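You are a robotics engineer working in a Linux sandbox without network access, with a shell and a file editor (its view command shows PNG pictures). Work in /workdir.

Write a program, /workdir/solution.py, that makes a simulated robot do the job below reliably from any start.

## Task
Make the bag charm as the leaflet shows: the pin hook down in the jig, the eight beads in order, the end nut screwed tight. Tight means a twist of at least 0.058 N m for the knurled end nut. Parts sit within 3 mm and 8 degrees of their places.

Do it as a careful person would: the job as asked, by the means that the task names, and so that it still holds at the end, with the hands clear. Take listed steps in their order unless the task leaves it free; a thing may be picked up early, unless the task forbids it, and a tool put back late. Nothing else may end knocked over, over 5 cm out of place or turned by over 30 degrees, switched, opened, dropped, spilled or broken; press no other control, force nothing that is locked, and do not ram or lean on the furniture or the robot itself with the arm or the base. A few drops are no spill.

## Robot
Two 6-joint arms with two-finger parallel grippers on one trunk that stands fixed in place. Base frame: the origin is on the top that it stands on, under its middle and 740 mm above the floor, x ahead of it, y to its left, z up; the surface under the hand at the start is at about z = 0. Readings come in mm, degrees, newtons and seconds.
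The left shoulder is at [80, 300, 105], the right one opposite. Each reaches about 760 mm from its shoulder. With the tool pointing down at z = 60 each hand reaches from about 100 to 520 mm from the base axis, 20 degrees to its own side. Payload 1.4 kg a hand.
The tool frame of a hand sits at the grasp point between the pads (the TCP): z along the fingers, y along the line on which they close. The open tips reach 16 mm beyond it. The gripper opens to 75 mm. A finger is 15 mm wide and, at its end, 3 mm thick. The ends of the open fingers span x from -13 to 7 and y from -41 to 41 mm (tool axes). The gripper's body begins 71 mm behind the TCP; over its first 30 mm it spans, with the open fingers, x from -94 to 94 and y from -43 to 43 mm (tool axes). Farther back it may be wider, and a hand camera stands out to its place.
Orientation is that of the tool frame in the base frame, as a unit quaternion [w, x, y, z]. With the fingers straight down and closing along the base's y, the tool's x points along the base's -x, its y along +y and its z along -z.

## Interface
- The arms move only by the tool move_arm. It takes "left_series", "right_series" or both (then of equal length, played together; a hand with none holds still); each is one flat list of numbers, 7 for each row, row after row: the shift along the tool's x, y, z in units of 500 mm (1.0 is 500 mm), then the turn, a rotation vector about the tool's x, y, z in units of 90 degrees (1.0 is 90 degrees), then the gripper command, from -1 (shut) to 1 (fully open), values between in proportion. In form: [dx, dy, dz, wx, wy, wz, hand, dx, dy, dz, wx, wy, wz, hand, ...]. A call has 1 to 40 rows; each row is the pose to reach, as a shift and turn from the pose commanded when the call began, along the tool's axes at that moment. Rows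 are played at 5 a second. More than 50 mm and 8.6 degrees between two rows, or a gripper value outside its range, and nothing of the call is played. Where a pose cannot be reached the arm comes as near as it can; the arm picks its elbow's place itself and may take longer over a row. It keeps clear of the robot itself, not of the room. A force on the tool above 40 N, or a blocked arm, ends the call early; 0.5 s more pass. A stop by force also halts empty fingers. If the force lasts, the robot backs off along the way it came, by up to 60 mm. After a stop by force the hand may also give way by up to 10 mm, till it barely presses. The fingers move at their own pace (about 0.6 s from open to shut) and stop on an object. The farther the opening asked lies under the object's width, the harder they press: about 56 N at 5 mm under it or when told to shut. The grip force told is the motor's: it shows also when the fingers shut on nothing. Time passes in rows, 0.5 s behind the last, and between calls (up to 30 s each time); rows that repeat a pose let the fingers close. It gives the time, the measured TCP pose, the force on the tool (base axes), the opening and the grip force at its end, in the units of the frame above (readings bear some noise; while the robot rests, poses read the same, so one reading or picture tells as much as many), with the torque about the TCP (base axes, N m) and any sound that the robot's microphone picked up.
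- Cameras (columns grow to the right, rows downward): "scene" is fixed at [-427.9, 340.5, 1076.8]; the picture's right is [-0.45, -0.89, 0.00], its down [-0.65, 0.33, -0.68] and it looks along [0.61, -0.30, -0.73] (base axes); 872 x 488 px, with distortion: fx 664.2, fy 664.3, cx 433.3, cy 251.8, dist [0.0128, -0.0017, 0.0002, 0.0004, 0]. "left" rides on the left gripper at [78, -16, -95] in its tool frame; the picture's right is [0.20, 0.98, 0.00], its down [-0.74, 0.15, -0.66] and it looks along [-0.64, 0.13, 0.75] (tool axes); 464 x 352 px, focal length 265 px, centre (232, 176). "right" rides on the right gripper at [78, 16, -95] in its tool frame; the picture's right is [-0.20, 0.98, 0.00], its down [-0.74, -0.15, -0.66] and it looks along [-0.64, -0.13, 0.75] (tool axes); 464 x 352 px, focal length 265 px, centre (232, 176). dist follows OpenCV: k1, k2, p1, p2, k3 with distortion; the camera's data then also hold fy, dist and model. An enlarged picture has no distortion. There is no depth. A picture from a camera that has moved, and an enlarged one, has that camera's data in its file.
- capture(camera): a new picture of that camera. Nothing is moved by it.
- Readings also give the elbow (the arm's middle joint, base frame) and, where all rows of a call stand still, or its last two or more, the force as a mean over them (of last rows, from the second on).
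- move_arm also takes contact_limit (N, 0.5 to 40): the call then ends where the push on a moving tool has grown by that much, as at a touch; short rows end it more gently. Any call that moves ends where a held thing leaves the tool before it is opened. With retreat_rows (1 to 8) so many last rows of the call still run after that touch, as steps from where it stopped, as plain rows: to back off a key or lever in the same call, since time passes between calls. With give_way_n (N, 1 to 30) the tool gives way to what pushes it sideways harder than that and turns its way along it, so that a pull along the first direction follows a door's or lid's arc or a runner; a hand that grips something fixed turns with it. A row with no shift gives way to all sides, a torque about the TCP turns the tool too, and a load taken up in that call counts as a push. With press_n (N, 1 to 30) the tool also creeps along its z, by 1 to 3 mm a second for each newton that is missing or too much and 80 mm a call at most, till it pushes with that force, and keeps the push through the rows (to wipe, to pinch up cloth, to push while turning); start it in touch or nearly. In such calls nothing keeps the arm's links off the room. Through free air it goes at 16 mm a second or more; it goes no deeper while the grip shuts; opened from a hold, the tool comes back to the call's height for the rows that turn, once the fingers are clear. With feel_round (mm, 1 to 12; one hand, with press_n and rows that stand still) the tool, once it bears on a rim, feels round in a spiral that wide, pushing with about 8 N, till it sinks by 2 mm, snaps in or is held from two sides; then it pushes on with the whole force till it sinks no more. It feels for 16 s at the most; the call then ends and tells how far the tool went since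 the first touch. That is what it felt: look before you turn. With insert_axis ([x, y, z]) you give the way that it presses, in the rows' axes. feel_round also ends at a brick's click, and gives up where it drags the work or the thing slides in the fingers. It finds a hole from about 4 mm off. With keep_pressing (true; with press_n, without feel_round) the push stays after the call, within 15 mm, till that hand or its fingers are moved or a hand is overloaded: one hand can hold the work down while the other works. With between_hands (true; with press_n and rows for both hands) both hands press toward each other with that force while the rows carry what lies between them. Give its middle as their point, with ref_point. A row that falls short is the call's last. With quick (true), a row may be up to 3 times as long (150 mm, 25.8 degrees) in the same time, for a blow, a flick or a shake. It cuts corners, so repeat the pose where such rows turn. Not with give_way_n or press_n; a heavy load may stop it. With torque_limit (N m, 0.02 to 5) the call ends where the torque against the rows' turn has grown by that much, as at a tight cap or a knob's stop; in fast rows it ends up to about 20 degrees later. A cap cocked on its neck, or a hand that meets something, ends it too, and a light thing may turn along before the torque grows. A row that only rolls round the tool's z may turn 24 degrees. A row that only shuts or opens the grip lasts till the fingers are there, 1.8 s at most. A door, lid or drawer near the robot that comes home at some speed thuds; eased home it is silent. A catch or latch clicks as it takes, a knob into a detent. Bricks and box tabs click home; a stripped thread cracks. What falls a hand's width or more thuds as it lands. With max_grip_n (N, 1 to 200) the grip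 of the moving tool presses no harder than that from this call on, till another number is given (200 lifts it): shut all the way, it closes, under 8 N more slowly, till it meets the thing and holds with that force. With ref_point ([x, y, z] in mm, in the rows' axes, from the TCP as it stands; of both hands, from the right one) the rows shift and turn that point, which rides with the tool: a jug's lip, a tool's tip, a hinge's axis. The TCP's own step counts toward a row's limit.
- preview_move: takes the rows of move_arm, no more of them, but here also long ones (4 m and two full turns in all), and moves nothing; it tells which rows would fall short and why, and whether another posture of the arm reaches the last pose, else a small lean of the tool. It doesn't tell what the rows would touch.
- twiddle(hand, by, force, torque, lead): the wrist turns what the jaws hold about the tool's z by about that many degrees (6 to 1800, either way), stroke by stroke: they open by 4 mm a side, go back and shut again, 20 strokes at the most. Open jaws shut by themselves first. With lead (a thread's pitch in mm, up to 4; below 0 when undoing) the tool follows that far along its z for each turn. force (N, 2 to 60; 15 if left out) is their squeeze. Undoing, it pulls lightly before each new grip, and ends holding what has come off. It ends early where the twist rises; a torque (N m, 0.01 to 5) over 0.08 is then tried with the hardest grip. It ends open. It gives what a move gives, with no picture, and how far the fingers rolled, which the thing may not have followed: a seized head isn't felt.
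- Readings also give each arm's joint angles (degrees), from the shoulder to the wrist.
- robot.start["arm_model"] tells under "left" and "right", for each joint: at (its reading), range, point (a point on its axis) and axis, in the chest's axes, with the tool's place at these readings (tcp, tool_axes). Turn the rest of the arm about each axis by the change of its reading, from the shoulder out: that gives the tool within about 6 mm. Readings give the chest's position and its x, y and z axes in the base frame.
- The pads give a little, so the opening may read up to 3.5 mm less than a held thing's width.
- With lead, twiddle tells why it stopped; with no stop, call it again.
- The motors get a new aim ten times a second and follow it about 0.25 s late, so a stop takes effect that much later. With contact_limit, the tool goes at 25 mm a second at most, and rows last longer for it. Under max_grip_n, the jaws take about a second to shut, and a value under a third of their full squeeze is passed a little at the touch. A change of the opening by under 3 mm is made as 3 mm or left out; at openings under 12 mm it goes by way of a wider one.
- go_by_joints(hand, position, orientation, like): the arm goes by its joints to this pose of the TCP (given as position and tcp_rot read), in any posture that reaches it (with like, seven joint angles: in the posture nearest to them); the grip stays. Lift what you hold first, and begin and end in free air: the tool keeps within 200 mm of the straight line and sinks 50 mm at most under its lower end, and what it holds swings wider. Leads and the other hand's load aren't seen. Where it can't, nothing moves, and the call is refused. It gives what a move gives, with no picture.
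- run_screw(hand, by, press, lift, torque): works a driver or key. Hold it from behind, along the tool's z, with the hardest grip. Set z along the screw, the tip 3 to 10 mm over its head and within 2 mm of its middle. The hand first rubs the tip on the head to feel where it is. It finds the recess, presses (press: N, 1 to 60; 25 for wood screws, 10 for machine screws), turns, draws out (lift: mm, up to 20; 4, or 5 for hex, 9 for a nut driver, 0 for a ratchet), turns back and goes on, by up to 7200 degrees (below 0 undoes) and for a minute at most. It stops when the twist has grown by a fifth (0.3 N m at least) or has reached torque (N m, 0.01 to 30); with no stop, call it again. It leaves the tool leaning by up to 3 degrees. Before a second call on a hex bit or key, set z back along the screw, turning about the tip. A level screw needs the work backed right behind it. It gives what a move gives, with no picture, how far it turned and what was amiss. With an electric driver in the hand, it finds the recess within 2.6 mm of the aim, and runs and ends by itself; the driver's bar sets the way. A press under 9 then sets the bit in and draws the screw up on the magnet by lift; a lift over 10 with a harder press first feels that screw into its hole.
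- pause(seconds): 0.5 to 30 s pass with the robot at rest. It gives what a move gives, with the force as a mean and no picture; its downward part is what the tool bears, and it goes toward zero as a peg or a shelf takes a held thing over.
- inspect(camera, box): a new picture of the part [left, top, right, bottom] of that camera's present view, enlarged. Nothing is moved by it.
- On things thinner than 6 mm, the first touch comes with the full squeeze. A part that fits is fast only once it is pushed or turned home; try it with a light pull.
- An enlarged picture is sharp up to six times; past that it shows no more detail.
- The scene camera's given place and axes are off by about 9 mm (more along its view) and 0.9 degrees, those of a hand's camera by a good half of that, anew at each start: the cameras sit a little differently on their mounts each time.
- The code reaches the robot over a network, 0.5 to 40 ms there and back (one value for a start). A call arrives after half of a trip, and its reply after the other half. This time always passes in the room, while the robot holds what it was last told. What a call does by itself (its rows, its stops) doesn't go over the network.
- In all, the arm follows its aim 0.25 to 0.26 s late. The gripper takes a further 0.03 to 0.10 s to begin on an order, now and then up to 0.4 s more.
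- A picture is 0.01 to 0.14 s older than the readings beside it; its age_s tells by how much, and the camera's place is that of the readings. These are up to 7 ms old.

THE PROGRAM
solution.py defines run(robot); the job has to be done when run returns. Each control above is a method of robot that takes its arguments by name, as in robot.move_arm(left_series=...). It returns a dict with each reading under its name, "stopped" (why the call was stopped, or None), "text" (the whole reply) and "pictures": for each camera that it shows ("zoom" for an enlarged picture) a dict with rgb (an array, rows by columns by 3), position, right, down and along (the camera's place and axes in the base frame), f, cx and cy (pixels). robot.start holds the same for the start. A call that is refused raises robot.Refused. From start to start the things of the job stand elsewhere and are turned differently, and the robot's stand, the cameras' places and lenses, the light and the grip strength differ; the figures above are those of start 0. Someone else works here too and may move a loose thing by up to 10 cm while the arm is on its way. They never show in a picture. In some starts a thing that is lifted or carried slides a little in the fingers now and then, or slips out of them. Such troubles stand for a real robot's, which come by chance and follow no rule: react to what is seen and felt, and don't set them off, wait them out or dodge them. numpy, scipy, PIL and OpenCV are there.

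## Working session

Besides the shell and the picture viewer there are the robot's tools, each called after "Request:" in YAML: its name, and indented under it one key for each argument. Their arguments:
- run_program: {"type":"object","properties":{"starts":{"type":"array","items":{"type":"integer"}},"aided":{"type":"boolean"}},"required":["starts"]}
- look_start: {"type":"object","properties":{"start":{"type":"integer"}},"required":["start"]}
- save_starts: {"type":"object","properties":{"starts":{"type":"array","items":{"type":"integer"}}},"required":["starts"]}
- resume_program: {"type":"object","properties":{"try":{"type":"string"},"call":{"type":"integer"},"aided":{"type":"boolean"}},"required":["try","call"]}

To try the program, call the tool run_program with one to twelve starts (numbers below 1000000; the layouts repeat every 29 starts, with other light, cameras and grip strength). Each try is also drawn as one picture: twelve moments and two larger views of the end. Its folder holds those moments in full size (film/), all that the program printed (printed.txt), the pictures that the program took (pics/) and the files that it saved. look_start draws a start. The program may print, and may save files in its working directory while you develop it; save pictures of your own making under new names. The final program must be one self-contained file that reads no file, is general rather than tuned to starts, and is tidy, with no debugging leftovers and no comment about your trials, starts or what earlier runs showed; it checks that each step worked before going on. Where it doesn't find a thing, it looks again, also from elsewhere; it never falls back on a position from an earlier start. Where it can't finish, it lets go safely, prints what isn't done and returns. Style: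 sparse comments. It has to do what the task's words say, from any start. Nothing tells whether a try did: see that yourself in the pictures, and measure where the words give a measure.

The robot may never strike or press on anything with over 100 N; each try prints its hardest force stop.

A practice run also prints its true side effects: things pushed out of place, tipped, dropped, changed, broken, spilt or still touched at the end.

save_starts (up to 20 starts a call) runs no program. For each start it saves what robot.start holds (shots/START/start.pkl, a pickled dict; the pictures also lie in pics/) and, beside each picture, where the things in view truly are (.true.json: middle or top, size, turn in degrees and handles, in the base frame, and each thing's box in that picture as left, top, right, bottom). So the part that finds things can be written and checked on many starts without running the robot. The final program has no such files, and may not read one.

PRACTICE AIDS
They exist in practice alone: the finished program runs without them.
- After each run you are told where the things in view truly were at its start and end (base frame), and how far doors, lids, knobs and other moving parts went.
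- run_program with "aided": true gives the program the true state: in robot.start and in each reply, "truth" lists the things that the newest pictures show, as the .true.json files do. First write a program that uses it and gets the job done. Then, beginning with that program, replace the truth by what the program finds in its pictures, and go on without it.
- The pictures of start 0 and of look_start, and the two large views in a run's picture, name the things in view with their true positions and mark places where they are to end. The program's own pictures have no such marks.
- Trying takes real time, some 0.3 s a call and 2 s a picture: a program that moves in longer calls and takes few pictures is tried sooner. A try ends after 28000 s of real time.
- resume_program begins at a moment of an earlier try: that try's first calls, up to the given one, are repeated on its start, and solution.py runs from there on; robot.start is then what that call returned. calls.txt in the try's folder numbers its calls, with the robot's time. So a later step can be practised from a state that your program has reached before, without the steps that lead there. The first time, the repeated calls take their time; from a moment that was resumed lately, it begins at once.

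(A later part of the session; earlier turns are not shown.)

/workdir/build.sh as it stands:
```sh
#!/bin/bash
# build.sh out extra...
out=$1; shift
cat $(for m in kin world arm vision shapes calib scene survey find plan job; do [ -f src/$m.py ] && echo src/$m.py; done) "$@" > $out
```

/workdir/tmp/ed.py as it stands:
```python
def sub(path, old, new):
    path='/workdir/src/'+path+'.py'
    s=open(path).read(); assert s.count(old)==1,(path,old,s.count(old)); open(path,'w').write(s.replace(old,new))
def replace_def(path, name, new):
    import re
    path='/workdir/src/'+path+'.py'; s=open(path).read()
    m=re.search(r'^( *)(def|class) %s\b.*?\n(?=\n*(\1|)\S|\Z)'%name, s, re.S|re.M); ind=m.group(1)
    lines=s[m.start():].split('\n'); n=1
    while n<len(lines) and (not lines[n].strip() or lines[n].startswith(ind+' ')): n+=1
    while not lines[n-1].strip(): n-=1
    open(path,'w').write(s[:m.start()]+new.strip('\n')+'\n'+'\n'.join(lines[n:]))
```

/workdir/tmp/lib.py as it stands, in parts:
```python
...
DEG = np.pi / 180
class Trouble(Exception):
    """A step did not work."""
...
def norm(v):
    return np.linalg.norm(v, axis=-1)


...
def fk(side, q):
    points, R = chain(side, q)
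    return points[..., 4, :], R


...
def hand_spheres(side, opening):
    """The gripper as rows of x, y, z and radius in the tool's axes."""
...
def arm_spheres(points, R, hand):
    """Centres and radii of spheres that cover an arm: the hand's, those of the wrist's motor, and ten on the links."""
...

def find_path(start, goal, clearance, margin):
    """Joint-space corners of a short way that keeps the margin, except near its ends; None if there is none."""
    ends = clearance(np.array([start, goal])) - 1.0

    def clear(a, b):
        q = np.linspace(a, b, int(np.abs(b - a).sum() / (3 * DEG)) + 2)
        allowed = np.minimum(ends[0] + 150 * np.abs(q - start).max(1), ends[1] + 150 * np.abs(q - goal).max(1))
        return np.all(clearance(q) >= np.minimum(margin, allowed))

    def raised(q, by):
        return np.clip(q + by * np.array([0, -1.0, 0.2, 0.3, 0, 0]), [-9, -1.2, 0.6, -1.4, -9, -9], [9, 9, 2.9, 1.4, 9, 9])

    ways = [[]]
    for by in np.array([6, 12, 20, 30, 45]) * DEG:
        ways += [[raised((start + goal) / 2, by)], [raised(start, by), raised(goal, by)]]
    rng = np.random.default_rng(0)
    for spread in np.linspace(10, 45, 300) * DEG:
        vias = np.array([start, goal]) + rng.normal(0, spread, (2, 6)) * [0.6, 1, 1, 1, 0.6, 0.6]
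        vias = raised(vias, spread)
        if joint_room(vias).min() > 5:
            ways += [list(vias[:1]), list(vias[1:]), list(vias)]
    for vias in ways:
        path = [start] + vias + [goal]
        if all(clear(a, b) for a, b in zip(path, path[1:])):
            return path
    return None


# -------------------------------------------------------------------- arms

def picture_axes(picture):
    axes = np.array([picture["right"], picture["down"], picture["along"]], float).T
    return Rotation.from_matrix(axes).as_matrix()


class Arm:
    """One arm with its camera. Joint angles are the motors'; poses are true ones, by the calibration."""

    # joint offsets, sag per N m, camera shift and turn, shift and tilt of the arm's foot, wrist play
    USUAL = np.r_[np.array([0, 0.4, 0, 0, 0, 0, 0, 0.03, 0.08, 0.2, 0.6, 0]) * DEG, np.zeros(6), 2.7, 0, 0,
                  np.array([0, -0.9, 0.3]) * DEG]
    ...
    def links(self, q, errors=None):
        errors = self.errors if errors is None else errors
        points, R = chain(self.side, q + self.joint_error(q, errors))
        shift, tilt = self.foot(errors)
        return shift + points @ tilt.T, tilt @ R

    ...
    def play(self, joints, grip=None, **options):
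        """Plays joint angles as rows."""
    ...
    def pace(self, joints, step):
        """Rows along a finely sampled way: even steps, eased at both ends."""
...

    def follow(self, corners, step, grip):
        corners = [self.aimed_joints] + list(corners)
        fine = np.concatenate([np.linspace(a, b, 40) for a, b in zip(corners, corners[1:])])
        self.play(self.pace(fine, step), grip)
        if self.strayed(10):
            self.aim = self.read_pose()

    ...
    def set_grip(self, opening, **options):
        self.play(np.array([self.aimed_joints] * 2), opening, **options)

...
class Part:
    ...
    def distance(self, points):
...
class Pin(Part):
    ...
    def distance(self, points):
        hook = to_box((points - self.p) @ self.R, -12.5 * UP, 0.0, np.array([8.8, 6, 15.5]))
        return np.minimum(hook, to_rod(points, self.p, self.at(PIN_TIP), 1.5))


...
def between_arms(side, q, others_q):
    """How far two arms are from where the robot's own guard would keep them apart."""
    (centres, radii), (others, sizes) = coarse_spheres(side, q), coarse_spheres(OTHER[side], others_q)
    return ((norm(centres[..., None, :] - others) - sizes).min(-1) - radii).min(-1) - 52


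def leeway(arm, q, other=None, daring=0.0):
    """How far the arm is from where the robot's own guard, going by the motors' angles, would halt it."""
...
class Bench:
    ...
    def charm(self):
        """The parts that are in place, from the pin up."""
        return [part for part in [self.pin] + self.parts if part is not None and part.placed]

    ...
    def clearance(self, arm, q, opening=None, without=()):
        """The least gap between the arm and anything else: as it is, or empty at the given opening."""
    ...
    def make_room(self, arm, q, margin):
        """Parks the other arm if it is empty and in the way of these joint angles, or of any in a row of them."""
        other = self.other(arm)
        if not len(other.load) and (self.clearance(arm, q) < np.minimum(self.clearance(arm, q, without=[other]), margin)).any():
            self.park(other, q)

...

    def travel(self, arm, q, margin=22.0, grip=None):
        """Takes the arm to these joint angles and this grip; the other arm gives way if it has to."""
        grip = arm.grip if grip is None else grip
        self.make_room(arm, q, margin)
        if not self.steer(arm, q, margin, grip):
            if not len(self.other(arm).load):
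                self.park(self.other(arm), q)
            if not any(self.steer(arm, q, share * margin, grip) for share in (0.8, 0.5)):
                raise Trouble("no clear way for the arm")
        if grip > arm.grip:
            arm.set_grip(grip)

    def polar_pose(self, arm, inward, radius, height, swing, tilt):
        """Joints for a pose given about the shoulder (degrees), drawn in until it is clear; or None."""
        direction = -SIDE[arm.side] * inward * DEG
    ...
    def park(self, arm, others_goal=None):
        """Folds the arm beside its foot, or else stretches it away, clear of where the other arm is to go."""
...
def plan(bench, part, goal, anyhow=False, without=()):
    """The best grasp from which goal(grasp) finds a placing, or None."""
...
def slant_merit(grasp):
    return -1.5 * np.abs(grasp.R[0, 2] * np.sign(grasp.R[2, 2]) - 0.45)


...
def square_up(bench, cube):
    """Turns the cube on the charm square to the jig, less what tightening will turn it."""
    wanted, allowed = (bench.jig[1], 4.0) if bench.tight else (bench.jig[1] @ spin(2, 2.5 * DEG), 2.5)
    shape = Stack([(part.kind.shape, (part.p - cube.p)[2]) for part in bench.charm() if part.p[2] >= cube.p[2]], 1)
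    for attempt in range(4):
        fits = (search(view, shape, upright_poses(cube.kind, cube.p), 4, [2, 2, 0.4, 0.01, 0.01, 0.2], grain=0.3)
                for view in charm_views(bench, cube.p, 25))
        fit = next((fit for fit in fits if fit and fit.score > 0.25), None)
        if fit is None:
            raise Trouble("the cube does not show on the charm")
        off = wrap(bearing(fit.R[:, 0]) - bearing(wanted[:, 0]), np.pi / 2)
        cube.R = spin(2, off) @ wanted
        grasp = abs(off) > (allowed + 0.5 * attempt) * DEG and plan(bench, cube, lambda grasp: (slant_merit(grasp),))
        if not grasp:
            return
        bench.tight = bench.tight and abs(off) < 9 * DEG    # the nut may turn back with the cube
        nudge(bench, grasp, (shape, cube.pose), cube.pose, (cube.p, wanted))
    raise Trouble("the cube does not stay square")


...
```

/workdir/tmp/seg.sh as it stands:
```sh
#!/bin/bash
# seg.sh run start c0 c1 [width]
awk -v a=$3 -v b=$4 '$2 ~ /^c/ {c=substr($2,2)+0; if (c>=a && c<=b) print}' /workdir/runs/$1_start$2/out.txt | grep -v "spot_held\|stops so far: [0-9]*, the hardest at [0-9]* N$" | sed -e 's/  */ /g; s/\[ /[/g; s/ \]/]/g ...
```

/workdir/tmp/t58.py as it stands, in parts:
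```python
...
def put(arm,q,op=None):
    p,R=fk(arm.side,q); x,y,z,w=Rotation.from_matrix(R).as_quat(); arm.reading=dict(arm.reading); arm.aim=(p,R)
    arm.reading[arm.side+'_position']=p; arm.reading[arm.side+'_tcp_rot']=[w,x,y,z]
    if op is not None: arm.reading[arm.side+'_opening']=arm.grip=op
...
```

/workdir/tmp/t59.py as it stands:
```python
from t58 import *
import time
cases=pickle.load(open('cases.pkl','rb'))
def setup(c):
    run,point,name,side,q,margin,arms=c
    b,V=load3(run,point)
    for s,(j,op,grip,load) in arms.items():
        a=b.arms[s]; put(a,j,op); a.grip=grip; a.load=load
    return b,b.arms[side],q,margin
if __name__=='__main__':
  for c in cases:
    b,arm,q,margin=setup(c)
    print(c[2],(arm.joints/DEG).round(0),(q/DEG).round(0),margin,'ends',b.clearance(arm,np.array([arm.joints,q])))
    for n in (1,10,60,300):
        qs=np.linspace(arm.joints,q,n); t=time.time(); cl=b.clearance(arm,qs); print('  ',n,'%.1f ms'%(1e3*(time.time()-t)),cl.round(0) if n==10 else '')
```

```bash
cd /workdir; export OMP_NUM_THREADS=1 OPENBLAS_NUM_THREADS=1; cp -r src tmp/src_v9; PYTHONPATH=tmp python - <<'EOF'
from ed import *
replace_def('world','find_path','''
def find_path(start, goal, clearance, margin):
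    """Joint-space corners of a short way that keeps the margin, except near its ends; None if there is none."""
    ends = clearance(np.array([start, goal])) - 1.0
    low, high = np.array([[-140, -68, 35, -80, -70, -100], [140, 100, 166, 80, 70, 100]]) * DEG

    def free_share(a, b):
        q = np.linspace(a, b, int(np.abs(b - a).sum() / (3 * DEG)) + 2)
        allowed = np.minimum(ends[0] + 120 * np.abs(q - start).max(1), ends[1] + 120 * np.abs(q - goal).max(1))
        return max(np.cumprod(clearance(q) >= np.minimum(margin, allowed)).sum() - 1, 0) / (len(q) - 1)

    def raised(q, by):
        return np.clip(q + by * np.array([0, -1.0, 0.2, 0.3, 0, 0]), low, high)

    def grow(tree, target):
        """Extends the nearest of the tree's ways toward the target; tells whether it got there."""
        way = min(tree, key=lambda way: norm(way[-1] - target))
        share = free_share(way[-1], target)
        if share == 1 or share * norm(target - way[-1]) > 4 * DEG:
            tree.append(way + [target if share == 1 else way[-1] + 0.8 * share * (target - way[-1])])
        return share == 1

    def shortened(path):
        far = next((i for i in range(len(path) - 1, 1, -1) if free_share(path[0], path[i]) == 1), 1)
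        return path[:1] + (shortened(path[far:]) if far + 1 < len(path) else path[-1:])

    ways = [[]]
    for by in np.array([6, 12, 20, 30, 45]) * DEG:
        ways += [[raised((start + goal) / 2, by)], [raised(start, by), raised(goal, by)]]
    for path in ([start, *vias, goal] for vias in ways):
        if all(free_share(a, b) == 1 for a, b in zip(path, path[1:])):
            return path
    rng, trees = np.random.default_rng(0), ([[start]], [[goal]])
    for attempt in range(300):
        tree, other = trees[::-1] if attempt % 2 else trees
        size, spread = len(tree), rng.uniform(5, 30) * DEG
        grow(tree, raised(tree[rng.integers(size)][-1] + rng.normal(0, spread, 6), spread / 2))
        if len(tree) > size and grow(other, tree[-1][-1]):
            return shortened(trees[0][-1] + trees[1][-1][-2::-1])
    return None
''')
replace_def('scene','steer','''
    def steer(self, arm, q, margin):
        """Takes the arm to these joint angles if a way keeps the margin, slower on a tight one."""
        path = self.way(arm, q, margin)
        if path:
            arm.follow(path[1:], min(1.7 * margin, 36.0))
        return bool(path)
''')
replace_def('scene','travel','''
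    def travel(self, arm, q, margin=22.0, grip=None):
        """Takes the arm to these joint angles and this grip; the other arm gives way if it has to."""
        if grip is not None and grip < arm.grip:
            arm.set_grip(grip)
        self.make_room(arm, q, margin)
        if not self.steer(arm, q, margin):
            if not len(self.other(arm).load):
                self.park(self.other(arm), q)
            if not any(self.steer(arm, q, share * margin) for share in (0.8, 0.5)):
                raise Trouble("no clear way for the arm")
        if grip is not None and grip > arm.grip:
            arm.set_grip(grip)
''')
sub('arm','def follow(self, corners, step, grip):','def follow(self, corners, step):')
sub('arm','self.play(self.pace(fine, step), grip)','self.play(self.pace(fine, step))')
sub('job','''        grasp = abs(off) > (allowed + 0.5 * attempt) * DEG and plan(bench, cube, lambda grasp: (slant_merit(grasp),))
        if not grasp:
            return
''','''        grasp = abs(off) > (allowed + 0.5 * attempt) * DEG and plan(bench, cube, lambda grasp: (slant_merit(grasp),))
        if not grasp:
            if abs(off) > 7 * DEG:
                raise Trouble("there is no room to turn the cube")
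            return
''')
EOF
grep -n "steer\|follow(" src/*.py | grep -v "^src/exp"; ./build.sh tmp/lib.py; cd tmp; cat > t60.py <<'EOF'
from t59 import *
for c in cases:
  for narrow in (0,1):
    b,arm,q,margin=setup(c)
    if narrow:
        if not c[2].startswith('white'): continue
        put(arm,arm.joints,36)
    for m in (margin,margin/2):
        t=time.time(); path=b.way(arm,q,m); print(c[2],narrow,m,'%.1f s'%(time.time()-t))
        if path:
            for p in path: print('     ',(p/DEG).round(0),fk(arm.side,p)[0].round(0))
            break
EOF
python t60.py
```

```text
src/arm.py:136:    def follow(self, corners, step):
src/scene.py:242:    def steer(self, arm, q, margin):
src/scene.py:246:            arm.follow(path[1:], min(1.7 * margin, 36.0))
src/scene.py:254:        if not self.steer(arm, q, margin):
src/scene.py:257:            if not any(self.steer(arm, q, share * margin) for share in (0.8, 0.5)):
src/scene.py:281:                if np.abs(q - arm.joints).max() < 3 * DEG or self.steer(arm, q, 22.0) or self.steer(arm, q, 11.0):
white 0 22.0 0.8 s
      [-61. -53. 118.  68.   6.   8.] [123. 161. 224.]
      [-75. -17. 127.  45.  10.  27.] [118.  45.  93.]
      [-72.  -8. 128.  34.  11.  23.] [134.  18.  60.]
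white 1 22.0 0.4 s
      [-61. -53. 118.  68.   6.   8.] [123. 161. 224.]
      [-76. -49. 125.  71.  11.  57.] [103. 147. 180.]
      [-72.  -8. 128.  34.  11.  23.] [134.  18.  60.]
white2 0 22.0 0.9 s
      [ 56. -19. 105.  83.  -3.  -1.] [155. 452. 189.]
      [-79. -20. 104.  19.  16.  32.] [111. -89. 351.]
      [-80. -11. 114.  30.  12.  23.] [104. -66. 169.]
      [-75.  -3. 123.  40.   7.  18.] [130.  13.  62.]
white2 1 22.0 0.3 s
      [ 56. -19. 105.  83.  -3.  -1.] [155. 452. 189.]
      [ 56. -39. 109.  80.  -3.  -1.] [136. 424. 222.]
      [-75. -23. 127.  46.   7.  18.] [120.  51. 122.]
      [-75.  -3. 123.  40.   7.  18.] [130.  13.  62.]
park 0 22.0 2.4 s
      [-100.  -39.  134.   60.  -30.  -40.] [ 90. 121. 127.]
      [-102.  -46.  140.   63.  -26.  -45.] [ 75. 154.  98.]
      [-78. -49. 135.  67. -18. -33.] [115. 173. 125.]
      [-59. -63. 138.  59. -35. -48.] [195. 206. 164.]
      [ 56. -19. 105.  83.  -2.  -1.] [155. 453. 189.]
park r 0 22.0 7.3 s
park r 0 11.0 6.5 s
```

```bash
cd /workdir/tmp; export OMP_NUM_THREADS=1 OPENBLAS_NUM_THREADS=1; cat > t61.py <<'EOF'
from t59 import *
c=cases[3]; b,arm,q,margin=setup(c)
def why(b,arm,q):
    hand=np.r_[hand_spheres(arm.side,max(arm.opening,arm.grip)),arm.load]
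    centres,radii=arm_spheres(*arm.links(q),hand)
    d=b.distance(centres[:-3])-1.15*radii[:-3]; i=d.argmin()
    return 'obst %.1f sphere %d r%.0f at %s | leeway %.1f | other %.1f'%(d[i],i,radii[i],centres[i].round(0),leeway(arm,q,b.other(arm)),between_arms(arm.side,q,b.other(arm).joints))
print(fk(arm.side,arm.joints), arm.opening, b.jig[0], len(b.charm()), b.other(arm).joints/DEG)
for s in np.linspace(0,.4,9):
    qq=arm.joints+s*(q-arm.joints); print((qq/DEG).round(0),why(b,arm,qq))
for j in range(6):
    for d in (-5,5): print(j,d,why(b,arm,arm.joints+d*DEG*np.eye(6)[j]))
EOF
python t61.py; ../tmp/seg.sh 044 211 250 262 200
```

```text
(array([ 176.3, -113.8,  114.5]), array([[-0.13, -0.98,  0.14],
       [-0.56,  0.19,  0.81],
       [-0.82,  0.02, -0.57]])) 13.3 [ 179.63 -100.17    0.04] 1 [ 57.82 -19.59 104.49  80.77   0.06  -3.84]
[ 38. -50. 149.  34. -34. -26.] obst 4.0 sphere 1 r2 at [172. -99. 108.] | leeway 1.1 | other 281.1
[ 33. -48. 147.  36. -32. -24.] obst 13.5 sphere 1 r2 at [ 191. -112.  111.] | leeway -1.4 | other 290.5
[ 28. -47. 145.  39. -30. -23.] obst 24.0 sphere 70 r17 at [ 140. -258.  121.] | leeway -3.0 | other 303.1
[ 23. -45. 142.  41. -29. -22.] obst 23.4 sphere 70 r17 at [ 141. -265.  129.] | leeway -3.6 | other 318.4
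[ 18. -44. 140.  43. -27. -20.] obst 23.8 sphere 70 r17 at [ 141. -273.  138.] | leeway -3.1 | other 336.0
[ 13. -42. 138.  45. -25. -19.] obst 25.4 sphere 70 r17 at [ 141. -279.  146.] | leeway -1.5 | other 355.6
[  8. -41. 136.  48. -24. -18.] obst 27.9 sphere 70 r17 at [ 140. -286.  155.] | leeway 1.1 | other 376.6
[  4. -39. 134.  50. -22. -16.] obst 31.3 sphere 70 r17 at [ 139. -292.  163.] | leeway 4.6 | other 398.8
[ -1. -38. 131.  52. -20. -15.] obst 35.5 sphere 70 r17 at [ 139. -298.  172.] | leeway 9.0 | other 401.5
0 -5 obst 10.2 sphere 1 r2 at [ 190. -109.  108.] | leeway 1.1 | other 291.7
0 5 obst -0.2 sphere 30 r6 at [ 174. -106.  142.] | leeway 1.1 | other 272.1
1 -5 obst 4.9 sphere 1 r2 at [171. -99. 125.] | leeway 1.1 | other 280.7
1 5 obst 3.8 sphere 13 r2 at [ 172. -101.  103.] | leeway 0.8 | other 282.8
2 -5 obst -3.1 sphere 25 r4 at [ 177. -100.  169.] | leeway 17.7 | other 270.5
2 5 obst 9.1 sphere 0 r2 at [ 176. -112.   73.] | leeway -14.9 | other 294.5
3 -5 obst -3.7 sphere 25 r4 at [179. -98. 147.] | leeway 17.8 | other 276.1
3 5 obst 9.6 sphere 0 r2 at [ 175. -112.   95.] | leeway -15.7 | other 286.4
4 -5 obst -1.7 sphere 18 r3 at [ 177. -100.  132.] | leeway 1.2 | other 277.9
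4 5 obst 5.2 sphere 1 r2 at [ 185. -107.  103.] | leeway 1.2 | other 285.3
5 -5 obst 0.4 sphere 1 r2 at [ 176. -100.  108.] | leeway 8.5 | other 283.1
5 5 obst 2.3 sphere 0 r2 at [ 185. -101.  108.] | leeway -4.9 | other 279.6
 394 c256 confirm(pin@[179.6 -100.2 33.5] z[0. -0. 1.]) -> fit([179.8 -99.9 33.4] z[0.01 0.01 1.] s0.51 e49 sh0.49)
 430 c257 park(left [2.31 -0.65 2.15 1.27 0.59 1.]) -> None
 469 c257 stance(1.80) TROUBLE no clear way for the arm
 469 c257 straighten() TROUBLE no clear way for the arm
 469 c257 MISHAP stand_pin no clear way for the arm
 469 c257 STEP traced
```

```bash
cd /workdir; export OMP_NUM_THREADS=1 OPENBLAS_NUM_THREADS=1; PYTHONPATH=tmp python - <<'EOF'
from ed import *
sub('world','''    def free_share(a, b):
        q = np.linspace(a, b, int(np.abs(b - a).sum() / (3 * DEG)) + 2)
        allowed = np.minimum(ends[0] + 120 * np.abs(q - start).max(1), ends[1] + 120 * np.abs(q - goal).max(1))
        return max(np.cumprod(clearance(q) >= np.minimum(margin, allowed)).sum() - 1, 0) / (len(q) - 1)
''','''    def free_share(a, b):
        q = np.linspace(a, b, int(np.abs(b - a).sum() / ((3 if ends.min() > 9 else 1.5) * DEG)) + 2)
        away = np.maximum(np.abs(q[:, None] - [start, goal]).max(2) - DEG, 0)
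        return max(np.cumprod(clearance(q) >= np.minimum(margin, (ends + 140 * away).min(1))).sum() - 1, 0) / (len(q) - 1)
''')
EOF
./build.sh tmp/lib.py; cd tmp; python t60.py | grep -v "^    "; ../tmp/seg.sh 045 208 0 2000 200 | grep -E "TROUBLE|STEP|restage|plan\(gold|take\(" | head -60
```

```text
white 0 22.0 1.2 s
white 1 22.0 0.3 s
white2 0 22.0 1.4 s
white2 1 22.0 0.5 s
park 0 22.0 2.0 s
park r 0 22.0 10.9 s
park r 0 11.0 11.2 s
 0 c0 STEP take_stock
 319 c192 STEP stand_pin
 361 c207 take(grasp(right hp[29.7 0. 27.] axis[-0.87 0. -0.5] open19)) -> None
 393 c231 STEP thread gold
 401 c234 plan(gold@[467.4 83. 4.5] z[-0. -0. 1.]) -> grasp(left hp[1.4 0. 14.8] axis[-0.5 0. -0.87] open34)
 411 c246 take(grasp(left hp[1.4 0. 14.8] axis[-0.5 0. -0.87] open34)) -> None
 448 c271 STEP thread teal
 468 c284 take(grasp(left hp[-0.5 0. 11.] axis[-0.5 0. -0.87] open33)) -> None
 504 c308 STEP thread white
 522 c319 take(grasp(left hp[-0.5 0. 11.] axis[-0.5 0. -0.87] open36)) -> None
 553 c341 STEP thread orange
 578 c355 take(grasp(left hp[-0.5 0. 11.] axis[-0.57 0. -0.82] open41)) -> None
 609 c381 STEP thread white
 631 c396 take(grasp(left hp[-0.5 0. 11.] axis[-0.57 0. -0.82] open36)) -> None
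 673 c433 STEP thread purple
 690 c448 take(grasp(left hp[-1.5 0. 11.] axis[-0.42 0. 0.91] open33)) -> None
 803 c519 STEP thread teal
 821 c532 take(grasp(left hp[-0.5 0. 11.] axis[-0.97 0. -0.26] open33)) -> None
 879 c566 STEP thread gold
 886 c569 plan(gold@[125.2 275.3 4.5] z[0. -0. 1.]) -> None
 891 c569 plan(gold@[125.2 275.3 4.5] z[0. -0. 1.]) -> None
 904 c571 plan(gold@[125.2 275.3 4.5] z[0. -0. 1.]) -> None
 916 c576 plan(gold@[125.2 275.3 4.5] z[0. -0. 1.]) -> None
 925 c590 plan(gold@[125.2 275.3 4.5] z[0. -0. 1.]) -> None
 925 c590 restage(gold@[125.2 275.3 4.5] z[0. -0. 1.]) TROUBLE the gold part cannot be reached
 925 c590 STEP traced
 935 c597 STEP thread gold
 939 c599 plan(gold@[129.1 273.8 4.5] z[0. -0. 1.]) -> None
 943 c599 plan(gold@[129.1 273.8 4.5] z[0. -0. 1.]) -> None
 950 c600 plan(gold@[129.1 273.8 4.5] z[0. -0. 1.]) -> None
 960 c605 plan(gold@[129.1 273.8 4.5] z[0. -0. 1.]) -> None
 973 c622 plan(gold@[129.1 273.8 4.5] z[0. -0. 1.]) -> None
 973 c622 restage(gold@[129.1 273.8 4.5] z[0. -0. 1.]) TROUBLE the gold part cannot be reached
 973 c622 STEP traced
 981 c629 STEP thread gold
 986 c631 plan(gold@[128.9 273.5 4.5] z[0. -0. 1.]) -> None
 991 c631 plan(gold@[128.9 273.5 4.5] z[0. -0. 1.]) -> None
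 997 c632 plan(gold@[128.9 273.5 4.5] z[0. -0. 1.]) -> None
1005 c638 plan(gold@[128.9 273.5 4.5] z[0. -0. 1.]) -> None
1016 c657 plan(gold@[128.9 273.5 4.5] z[0. -0. 1.]) -> None
1016 c657 restage(gold@[128.9 273.5 4.5] z[0. -0. 1.]) TROUBLE the gold part cannot be reached
1016 c657 STEP traced
1026 c664 STEP thread gold
1029 c666 plan(gold@[129.9 275.9 4.5] z[0. -0. 1.]) -> None
1032 c666 plan(gold@[129.9 275.9 4.5] z[0. -0. 1.]) -> None
1041 c667 plan(gold@[129.9 275.9 4.5] z[0. -0. 1.]) -> None
1049 c670 plan(gold@[129.9 275.9 4.5] z[0. -0. 1.]) -> None
1059 c687 plan(gold@[129.9 275.9 4.5] z[0. -0. 1.]) -> None
1059 c687 restage(gold@[129.9 275.9 4.5] z[0. -0. 1.]) TROUBLE the gold part cannot be reached
1059 c687 STEP traced
1069 c694 STEP thread gold
1073 c696 plan(gold@[128.9 273. 4.5] z[0. -0. 1.]) -> None
1075 c696 plan(gold@[128.9 273. 4.5] z[0. -0. 1.]) -> None
1081 c697 plan(gold@[128.9 273. 4.5] z[0. -0. 1.]) -> None
1092 c704 plan(gold@[128.9 273. 4.5] z[0. -0. 1.]) -> None
1103 c723 plan(gold@[128.9 273. 4.5] z[0. -0. 1.]) -> None
1103 c723 restage(gold@[128.9 273. 4.5] z[0. -0. 1.]) TROUBLE the gold part cannot be reached
1103 c723 STEP traced
1111 c729 STEP thread gold
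1116 c731 plan(gold@[126.4 272.8 4.5] z[0. 0. 1.]) -> None
```

```bash
cd /workdir; tmp/seg.sh 045 208 729 900 220 | grep -vE "spot_held|go |permitted.*False" | head -50; for r in $(ls -d runs/*_start{5,121,150,179,208} 2>/dev/null); do echo $r $(grep -c "cannot be reached" $r/out.txt) $(grep -E "take\(" $r/out.txt | tail -3 | cut -c1-110); done; cat tmp/t55.py
```

```text
1111 c729 TRUTH charm [280 100 93] y90 t0 | purple [281 100 133] y-90 t0
1111 c729 checkpoint traced8
1111 c729 STEP thread gold
1115 c731 examine(gold@[128.9 273. 4.5] z[0. -0. 1.]) -> True
1116 c731 plan(gold@[126.4 272.8 4.5] z[0. 0. 1.]) -> None
1116 c731 handy_way(left [404.4 139.41 0.] gold@[126.4 272.8 4.5] z[0. 0. 1.]) -> ([0.91 -0.42 -0.],1.00)
1116 c731 handy_way(right [155.77 -36.89 0.] gold@[126.4 272.8 4.5] z[0. 0. 1.]) -> ([0.34 0.94 -0.],1.00)
1118 c731 plan(gold@[126.4 272.8 4.5] z[0. 0. 1.]) -> None
1122 c732 park(left) -> None
1122 c732 park(right) -> None
1124 c732 plan(gold@[126.4 272.8 4.5] z[0. 0. 1.]) -> None
1124 c732 park(left) -> None
1124 c732 park(right) -> None
1131 c737 plan(gold@[126.4 272.8 4.5] z[0. 0. 1.]) -> None
1131 c737 park(left) -> None
1131 c737 park(right) -> None
1138 c753 plan(gold@[126.4 272.8 4.5] z[0. 0. 1.]) -> None
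1138 c753 park(left) -> None
1138 c753 park(right) -> None
1138 c753 restage(gold@[126.4 272.8 4.5] z[0. 0. 1.]) TROUBLE the gold part cannot be reached
1138 c753 MISHAP thread the gold part cannot be reached
1138 c753 STEP traced
1138 c753 let_go() -> None
1138 c753 park(left) -> None
1138 c753 park(right) -> None
1143 c756 stance(1.80) -> ([282.18 100.31 33.06],arr)
1145 c759 plan(purple@[281.8 99.9 133.] z[0. -0. 1.]) -> None
1145 c759 square_up(purple@[281.8 99.9 133.] z[0. -0. 1.]) -> None
1145 c759 straighten() -> None
1145 c759 recover() -> None
1146 c760 TRUTH charm [280 100 93] y90 t0 | purple [281 100 133] y-90 t0
1146 c760 checkpoint traced8
1146 c760 STEP thread gold
1148 c762 examine(gold@[126.4 272.8 4.5] z[0. 0. 1.]) -> True
1149 c762 plan(gold@[129.5 275.3 4.5] z[0. -0. 1.]) -> None
1149 c762 handy_way(left [404.4 139.41 0.] gold@[129.5 275.3 4.5] z[0. -0. 1.]) -> ([0.91 -0.42 -0.],1.00)
1149 c762 handy_way(right [155.77 -36.89 0.] gold@[129.5 275.3 4.5] z[0. -0. 1.]) -> ([0.34 0.94 -0.],1.00)
1151 c762 plan(gold@[129.5 275.3 4.5] z[0. -0. 1.]) -> None
1155 c763 park(left) -> None
1155 c763 park(right) -> None
1157 c763 plan(gold@[129.5 275.3 4.5] z[0. -0. 1.]) -> None
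1157 c763 park(left) -> None
1157 c763 park(right) -> None
1171 c768 permitted(grasp(right hp[-1.5 0. 14.] axis[0.57 0. -0.82] open34) ([-0.99 -0.67 1.9 1.4 0.04 0.07],[1.15 0.7 0.8 1.33 -0.6 1.91],[1.15 1.05 0.73 1.22 -0.6 1.91])) -> True
1171 c768 plan(gold@[129.5 275.3 4.5] z[0. -0. 1.]) -> grasp(right hp[-1.5 0. 14.] axis[0.57 0. -0.82] open34)
1216 c769 park(left [1.15 1.05 0.73 1.22 -0.6 1.91]) -> None
1267 c772 refit(gold@[129.5 275.3 4.5] z[0. -0. 1.] (v317)) -> None
1270 c776 refit(gold@[126.5 272.7 4.5] z[-0. 0. 1.] (v317,v318)) -> None
1274 c780 shut right 25 -> 17.8
1276 c782 take(grasp(right hp[-1.5 0. 14.] axis[0.57 0. -0.82] open34) None) -> None
runs/008_start5 0
runs/010_start5 0
runs/022_start5 0 442 c364 take(grasp(left hp[-0.5 0. 11. ] axis[-0.5 0. -0.87] open36)) -> None 478 c402 take(grasp(left hp[-0.5 0. 11. ] axis[-0.42 0. 0.91] open33)) -> None 539 c465 take(grasp(left hp[-0.5 0. 11. ] axis[-0.97 0. -0.26] open33)) -> None
runs/023_start5 0
runs/024_start5
runs/025_start5 0 821 c550 take(grasp(left hp[-1.5 0. 14. ] axis[ 0.64 0. -0.77] open34)) TROUBLE the arm fell short of 850 c564 take(grasp(left hp[-1.5 0. 14. ] axis[ 0.57 0. -0.82] open34)) TROUBLE the arm fell short of 884 c582 take(grasp(left hp[-1.5 0. 14. ] axis[ 0.57 0. -0.82] open34)) TROUBLE the arm fell short of
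runs/026_start5 6 1030 c763 take(grasp(left hp[-1.5 0. 14.8] axis[ 0.64 0. -0.77] open34)) TROUBLE the arm fell short of 1105 c803 take(grasp(left hp[-1.5 0. 14. ] axis[ 0.57 0. -0.82] open34)) TROUBLE the arm fell short of 1174 c848 take(grasp(left hp[-1.5 0. 14. ] axis[ 0.57 0. -0.82] open34)) TROUBLE the arm fell short of
runs/028_start5 0 564 c337 take(grasp(left hp[-0.5 0. 11. ] axis[-0.5 0. -0.87] open36)) -> None 616 c369 take(grasp(left hp[-1.5 0. 11. ] axis[-0.42 0. 0.91] open33)) -> None 707 c427 take(grasp(left hp[-1.5 0. 11. ] axis[-0.94 0. -0.34] open33)) -> None
runs/029_start121 0 1041 c586 take(grasp(left hp[-1.5 0. 14. ] axis[ 0.5 0. -0.87] open34)) -> None 1081 c606 take(grasp(left hp[ 1.4 0. 14.8] axis[-0.5 0. -0.87] open34)) -> None 1168 c649 take(grasp(left hp[ 0.2 0. 12.5] axis[-0.5 0. -0.87] open31)) -> None
runs/045_start208 12 1276 c782 take(grasp(right hp[-1.5 0. 14. ] axis[ 0.57 0. -0.82] open34) None) -> None 1302 c800 take(grasp(right hp[ 1.4 0. 14.8] axis[-0.57 0. -0.82] open34)) -> None 1362 c847 take(grasp(left hp[ 0.2 0. 12.5] axis[-0.5 0. -0.87] open31)) -> None
from ds import *
import lib_old
src=open('lib_old.py').read(); i=src.index('def grasps('); j=src.index('def placing(')
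ns=dict(vars(lib)); exec(src[i:j],ns); old=ns['grasps']
for run in sys.argv[1:]:
    b,V=load3(run,'take_stock0'); out=[]
    for part in b.parts+[b.pin]:
        if part is None or part.kind.name in('pink','green','black'): continue
        a=sum(len(old(b,arm,part,False,())) for arm in b.arms.values()); c=sum(len(grasps(b,arm,part,False,())) for arm in b.arms.values())
        if a!=c: out.append('%s %d->%d'%(part.kind.name,a,c))
    print(run,out,flush=True)grep: runs/024_start5/out.txt: No such file or directory
grep: runs/024_start5/out.txt: No such file or directory
```

```bash
cd /workdir; grep -E "permitted|plan\(gold|take\(" runs/029_start121/out.txt | sed -n '1,60p' | cut -c1-200 | tail -32; echo; tmp/seg.sh 045 208 566 590 230 | grep -E "permitted|TEXT"
```

```text
1020 c534    permitted(grasp(left hp[-1.5  0.  14.8] axis[ 0.57  0.   -0.82] open34)) -> False
1021 c535    permitted(grasp(left hp[-1.5  0.  14.8] axis[ 0.57  0.   -0.82] open34)) -> False
1021 c536    permitted(grasp(left hp[-1.5  0.  14. ] axis[ 0.5   0.   -0.87] open34)) -> False
1021 c537    permitted(grasp(left hp[-1.5  0.  14.8] axis[ 0.5   0.   -0.87] open34)) -> False
1021 c538    permitted(grasp(left hp[-1.5  0.  14. ] axis[ 0.57  0.   -0.82] open34)) -> False
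1021 c539    permitted(grasp(left hp[-1.5  0.  14.8] axis[ 0.57  0.   -0.82] open34)) -> False
1021 c540    permitted(grasp(left hp[-1.5  0.  14. ] axis[ 0.5   0.   -0.87] open34)) -> False
1021 c541    permitted(grasp(left hp[-1.5  0.  14.8] axis[ 0.5   0.   -0.87] open34)) -> False
1021 c542    permitted(grasp(left hp[-1.5  0.  14. ] axis[ 0.42  0.   -0.91] open34)) -> False
1022 c543    permitted(grasp(left hp[-1.5  0.  14.8] axis[ 0.42  0.   -0.91] open34)) -> False
1022 c544    permitted(grasp(left hp[-1.5  0.  14. ] axis[ 0.5   0.   -0.87] open34)) -> False
1022 c545    permitted(grasp(left hp[-1.5  0.  14. ] axis[ 0.5   0.   -0.87] open34)) -> False
1022 c546    permitted(grasp(left hp[-1.5  0.  14.8] axis[ 0.5   0.   -0.87] open34)) -> False
1022 c547    permitted(grasp(left hp[-1.5  0.  14.8] axis[ 0.5   0.   -0.87] open34)) -> False
1022 c548    permitted(grasp(left hp[-1.5  0.  14. ] axis[ 0.57  0.   -0.82] open34)) -> False
1022 c549    permitted(grasp(left hp[-1.5  0.  14.8] axis[ 0.57  0.   -0.82] open34)) -> False
1022 c550    permitted(grasp(left hp[ 1.  0. 14.] axis[ 0.17  0.   -0.98] open34)) -> False
1022 c551    permitted(grasp(left hp[-1.5  0.  14. ] axis[ 0.5   0.   -0.87] open34)) -> False
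1023 c552    permitted(grasp(left hp[ 1.4  0.  14.8] axis[ 0.17  0.   -0.98] open34)) -> False
1023 c553    permitted(grasp(left hp[-1.5  0.  14.8] axis[ 0.5   0.   -0.87] open34)) -> False
1023 c554    permitted(grasp(left hp[-1.5  0.  14. ] axis[ 0.42  0.   -0.91] open34)) -> False
1023 c555    permitted(grasp(left hp[-1.5  0.  14. ] axis[ 0.34  0.   -0.94] open34)) -> False
1023 c556    permitted(grasp(left hp[-1.5  0.  14.8] axis[ 0.42  0.   -0.91] open34)) -> False
1023 c557    permitted(grasp(left hp[-1.5  0.  14.8] axis[ 0.34  0.   -0.94] open34)) -> False
1023 c558    permitted(grasp(left hp[ 1.  0. 14.] axis[ 0.26  0.   -0.97] open34)) -> False
1023 c559    permitted(grasp(left hp[ 1.4  0.  14.8] axis[ 0.26  0.   -0.97] open34)) -> False
1024 c560    permitted(grasp(left hp[-1.5  0.  14. ] axis[ 0.34  0.   -0.94] open34)) -> False
1024 c561    permitted(grasp(left hp[-1.5  0.  14.8] axis[ 0.34  0.   -0.94] open34)) -> False
1024 c562    permitted(grasp(left hp[-1.5  0.  14. ] axis[ 0.42  0.   -0.91] open34)) -> False
1024 c563    permitted(grasp(left hp[-1.5  0.  14.8] axis[ 0.42  0.   -0.91] open34)) -> False
1024 c564    permitted(grasp(left hp[-1.5  0.  14. ] axis[ 0.5   0.   -0.87] open34)) -> True
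1024 c565    permitted(grasp(left hp[-1.5  0.  14.8] axis[ 0.42  0.   -0.91] open34)) -> False

 912 c573 permitted(grasp(left hp[-1.5 0. 14.] axis[0.57 0. -0.82] open27) ([-0.52 0. 2.16 1.21 -0.12 0.05],[-0.35 0.15 2.23 1.35 -0. 0.01])) -> False
 912 c574 permitted(grasp(left hp[-1.5 0. 14.8] axis[0.57 0. -0.82] open27) ([-0.52 0. 2.16 1.21 -0.12 0.05],[-0.35 0.15 2.23 1.35 -0. 0.01])) -> False
 916 c575 permitted(grasp(right hp[-1.5 0. 14.] axis[0.57 0. -0.82] open34) ([-0.99 -0.67 1.9 1.4 0.04 0.07],[1.16 0.72 0.76 1.35 -0.61 1.89],[1.16 1.07 0.69 1.25 -0.61 1.89])) -> False
 916 c576 permitted(grasp(right hp[-1.5 0. 14.8] axis[0.57 0. -0.82] open34) ([-0.99 -0.67 1.9 1.4 0.04 0.07],[1.16 0.72 0.76 1.35 -0.61 1.89],[1.16 1.07 0.69 1.25 -0.61 1.89])) -> False
 920 c577 permitted(grasp(left hp[-1.5 0. 14.] axis[0.57 0. -0.82] open34) ([-0.34 0.14 2.14 1.19 -0.09 0.06],[-0.48 0.15 2.23 1.35 -0.03 0.06])) -> False
 920 c578 permitted(grasp(left hp[-1.5 0. 14.8] axis[0.57 0. -0.82] open34) ([-0.34 0.14 2.14 1.19 -0.09 0.06],[-0.48 0.15 2.23 1.35 -0.03 0.06])) -> False
 920 c579 permitted(grasp(left hp[-1.5 0. 14.] axis[0.57 0. -0.82] open27) ([-0.34 0.14 2.14 1.19 -0.09 0.06],[-0.48 0.15 2.23 1.35 -0.03 0.06])) -> False
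 920 c580 permitted(grasp(left hp[-1.5 0. 14.8] axis[0.57 0. -0.82] open27) ([-0.34 0.14 2.14 1.19 -0.09 0.06],[-0.48 0.15 2.23 1.35 -0.03 0.06])) -> False
 920 c581 permitted(grasp(left hp[-1.5 0. 14.] axis[0.5 0. -0.87] open34) ([-0.34 0.14 2.14 1.19 -0.09 0.06],[-0.48 0.15 2.23 1.35 -0.03 0.06])) -> False
 920 c582 permitted(grasp(left hp[-1.5 0. 14.8] axis[0.5 0. -0.87] open34) ([-0.34 0.14 2.14 1.19 -0.09 0.06],[-0.48 0.15 2.23 1.35 -0.03 0.06])) -> False
 920 c583 permitted(grasp(left hp[-1.5 0. 14.] axis[0.57 0. -0.82] open34) ([-0.34 0.14 2.14 1.19 -0.09 0.06],[-0.48 0.15 2.23 1.35 -0.03 0.06])) -> False
 921 c584 permitted(grasp(left hp[-1.5 0. 14.8] axis[0.57 0. -0.82] open34) ([-0.34 0.14 2.14 1.19 -0.09 0.06],[-0.48 0.15 2.23 1.35 -0.03 0.06])) -> False
 921 c585 permitted(grasp(left hp[-1.5 0. 14.] axis[0.5 0. -0.87] open27) ([-0.34 0.14 2.14 1.19 -0.09 0.06],[-0.48 0.15 2.23 1.35 -0.03 0.06])) -> False
 921 c586 permitted(grasp(left hp[-1.5 0. 14.8] axis[0.5 0. -0.87] open27) ([-0.34 0.14 2.14 1.19 -0.09 0.06],[-0.48 0.15 2.23 1.35 -0.03 0.06])) -> False
 921 c587 permitted(grasp(left hp[-1.5 0. 14.] axis[0.57 0. -0.82] open27) ([-0.34 0.14 2.14 1.19 -0.09 0.06],[-0.48 0.15 2.23 1.35 -0.03 0.06])) -> False
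 921 c588 permitted(grasp(left hp[-1.5 0. 14.8] axis[0.57 0. -0.82] open27) ([-0.34 0.14 2.14 1.19 -0.09 0.06],[-0.48 0.15 2.23 1.35 -0.03 0.06])) -> False
 925 c589 permitted(grasp(right hp[-1.5 0. 14.] axis[0.57 0. -0.82] open34) ([-0.99 -0.67 1.9 1.4 0.04 0.07],[1.16 0.72 0.76 1.35 -0.61 1.89],[1.16 1.07 0.69 1.25 -0.61 1.89])) -> False
 925 c590 permitted(grasp(right hp[-1.5 0. 14.8] axis[0.57 0. -0.82] open34) ([-0.99 -0.67 1.9 1.4 0.04 0.07],[1.16 0.72 0.76 1.35 -0.61 1.89],[1.16 1.07 0.69 1.25 -0.61 1.89])) -> False
```

```bash
cd /workdir; ./build.sh solution.py src/dev.py src/full.py; python -c "import ast;ast.parse(open('solution.py').read())"
```

```text
(no output)
```

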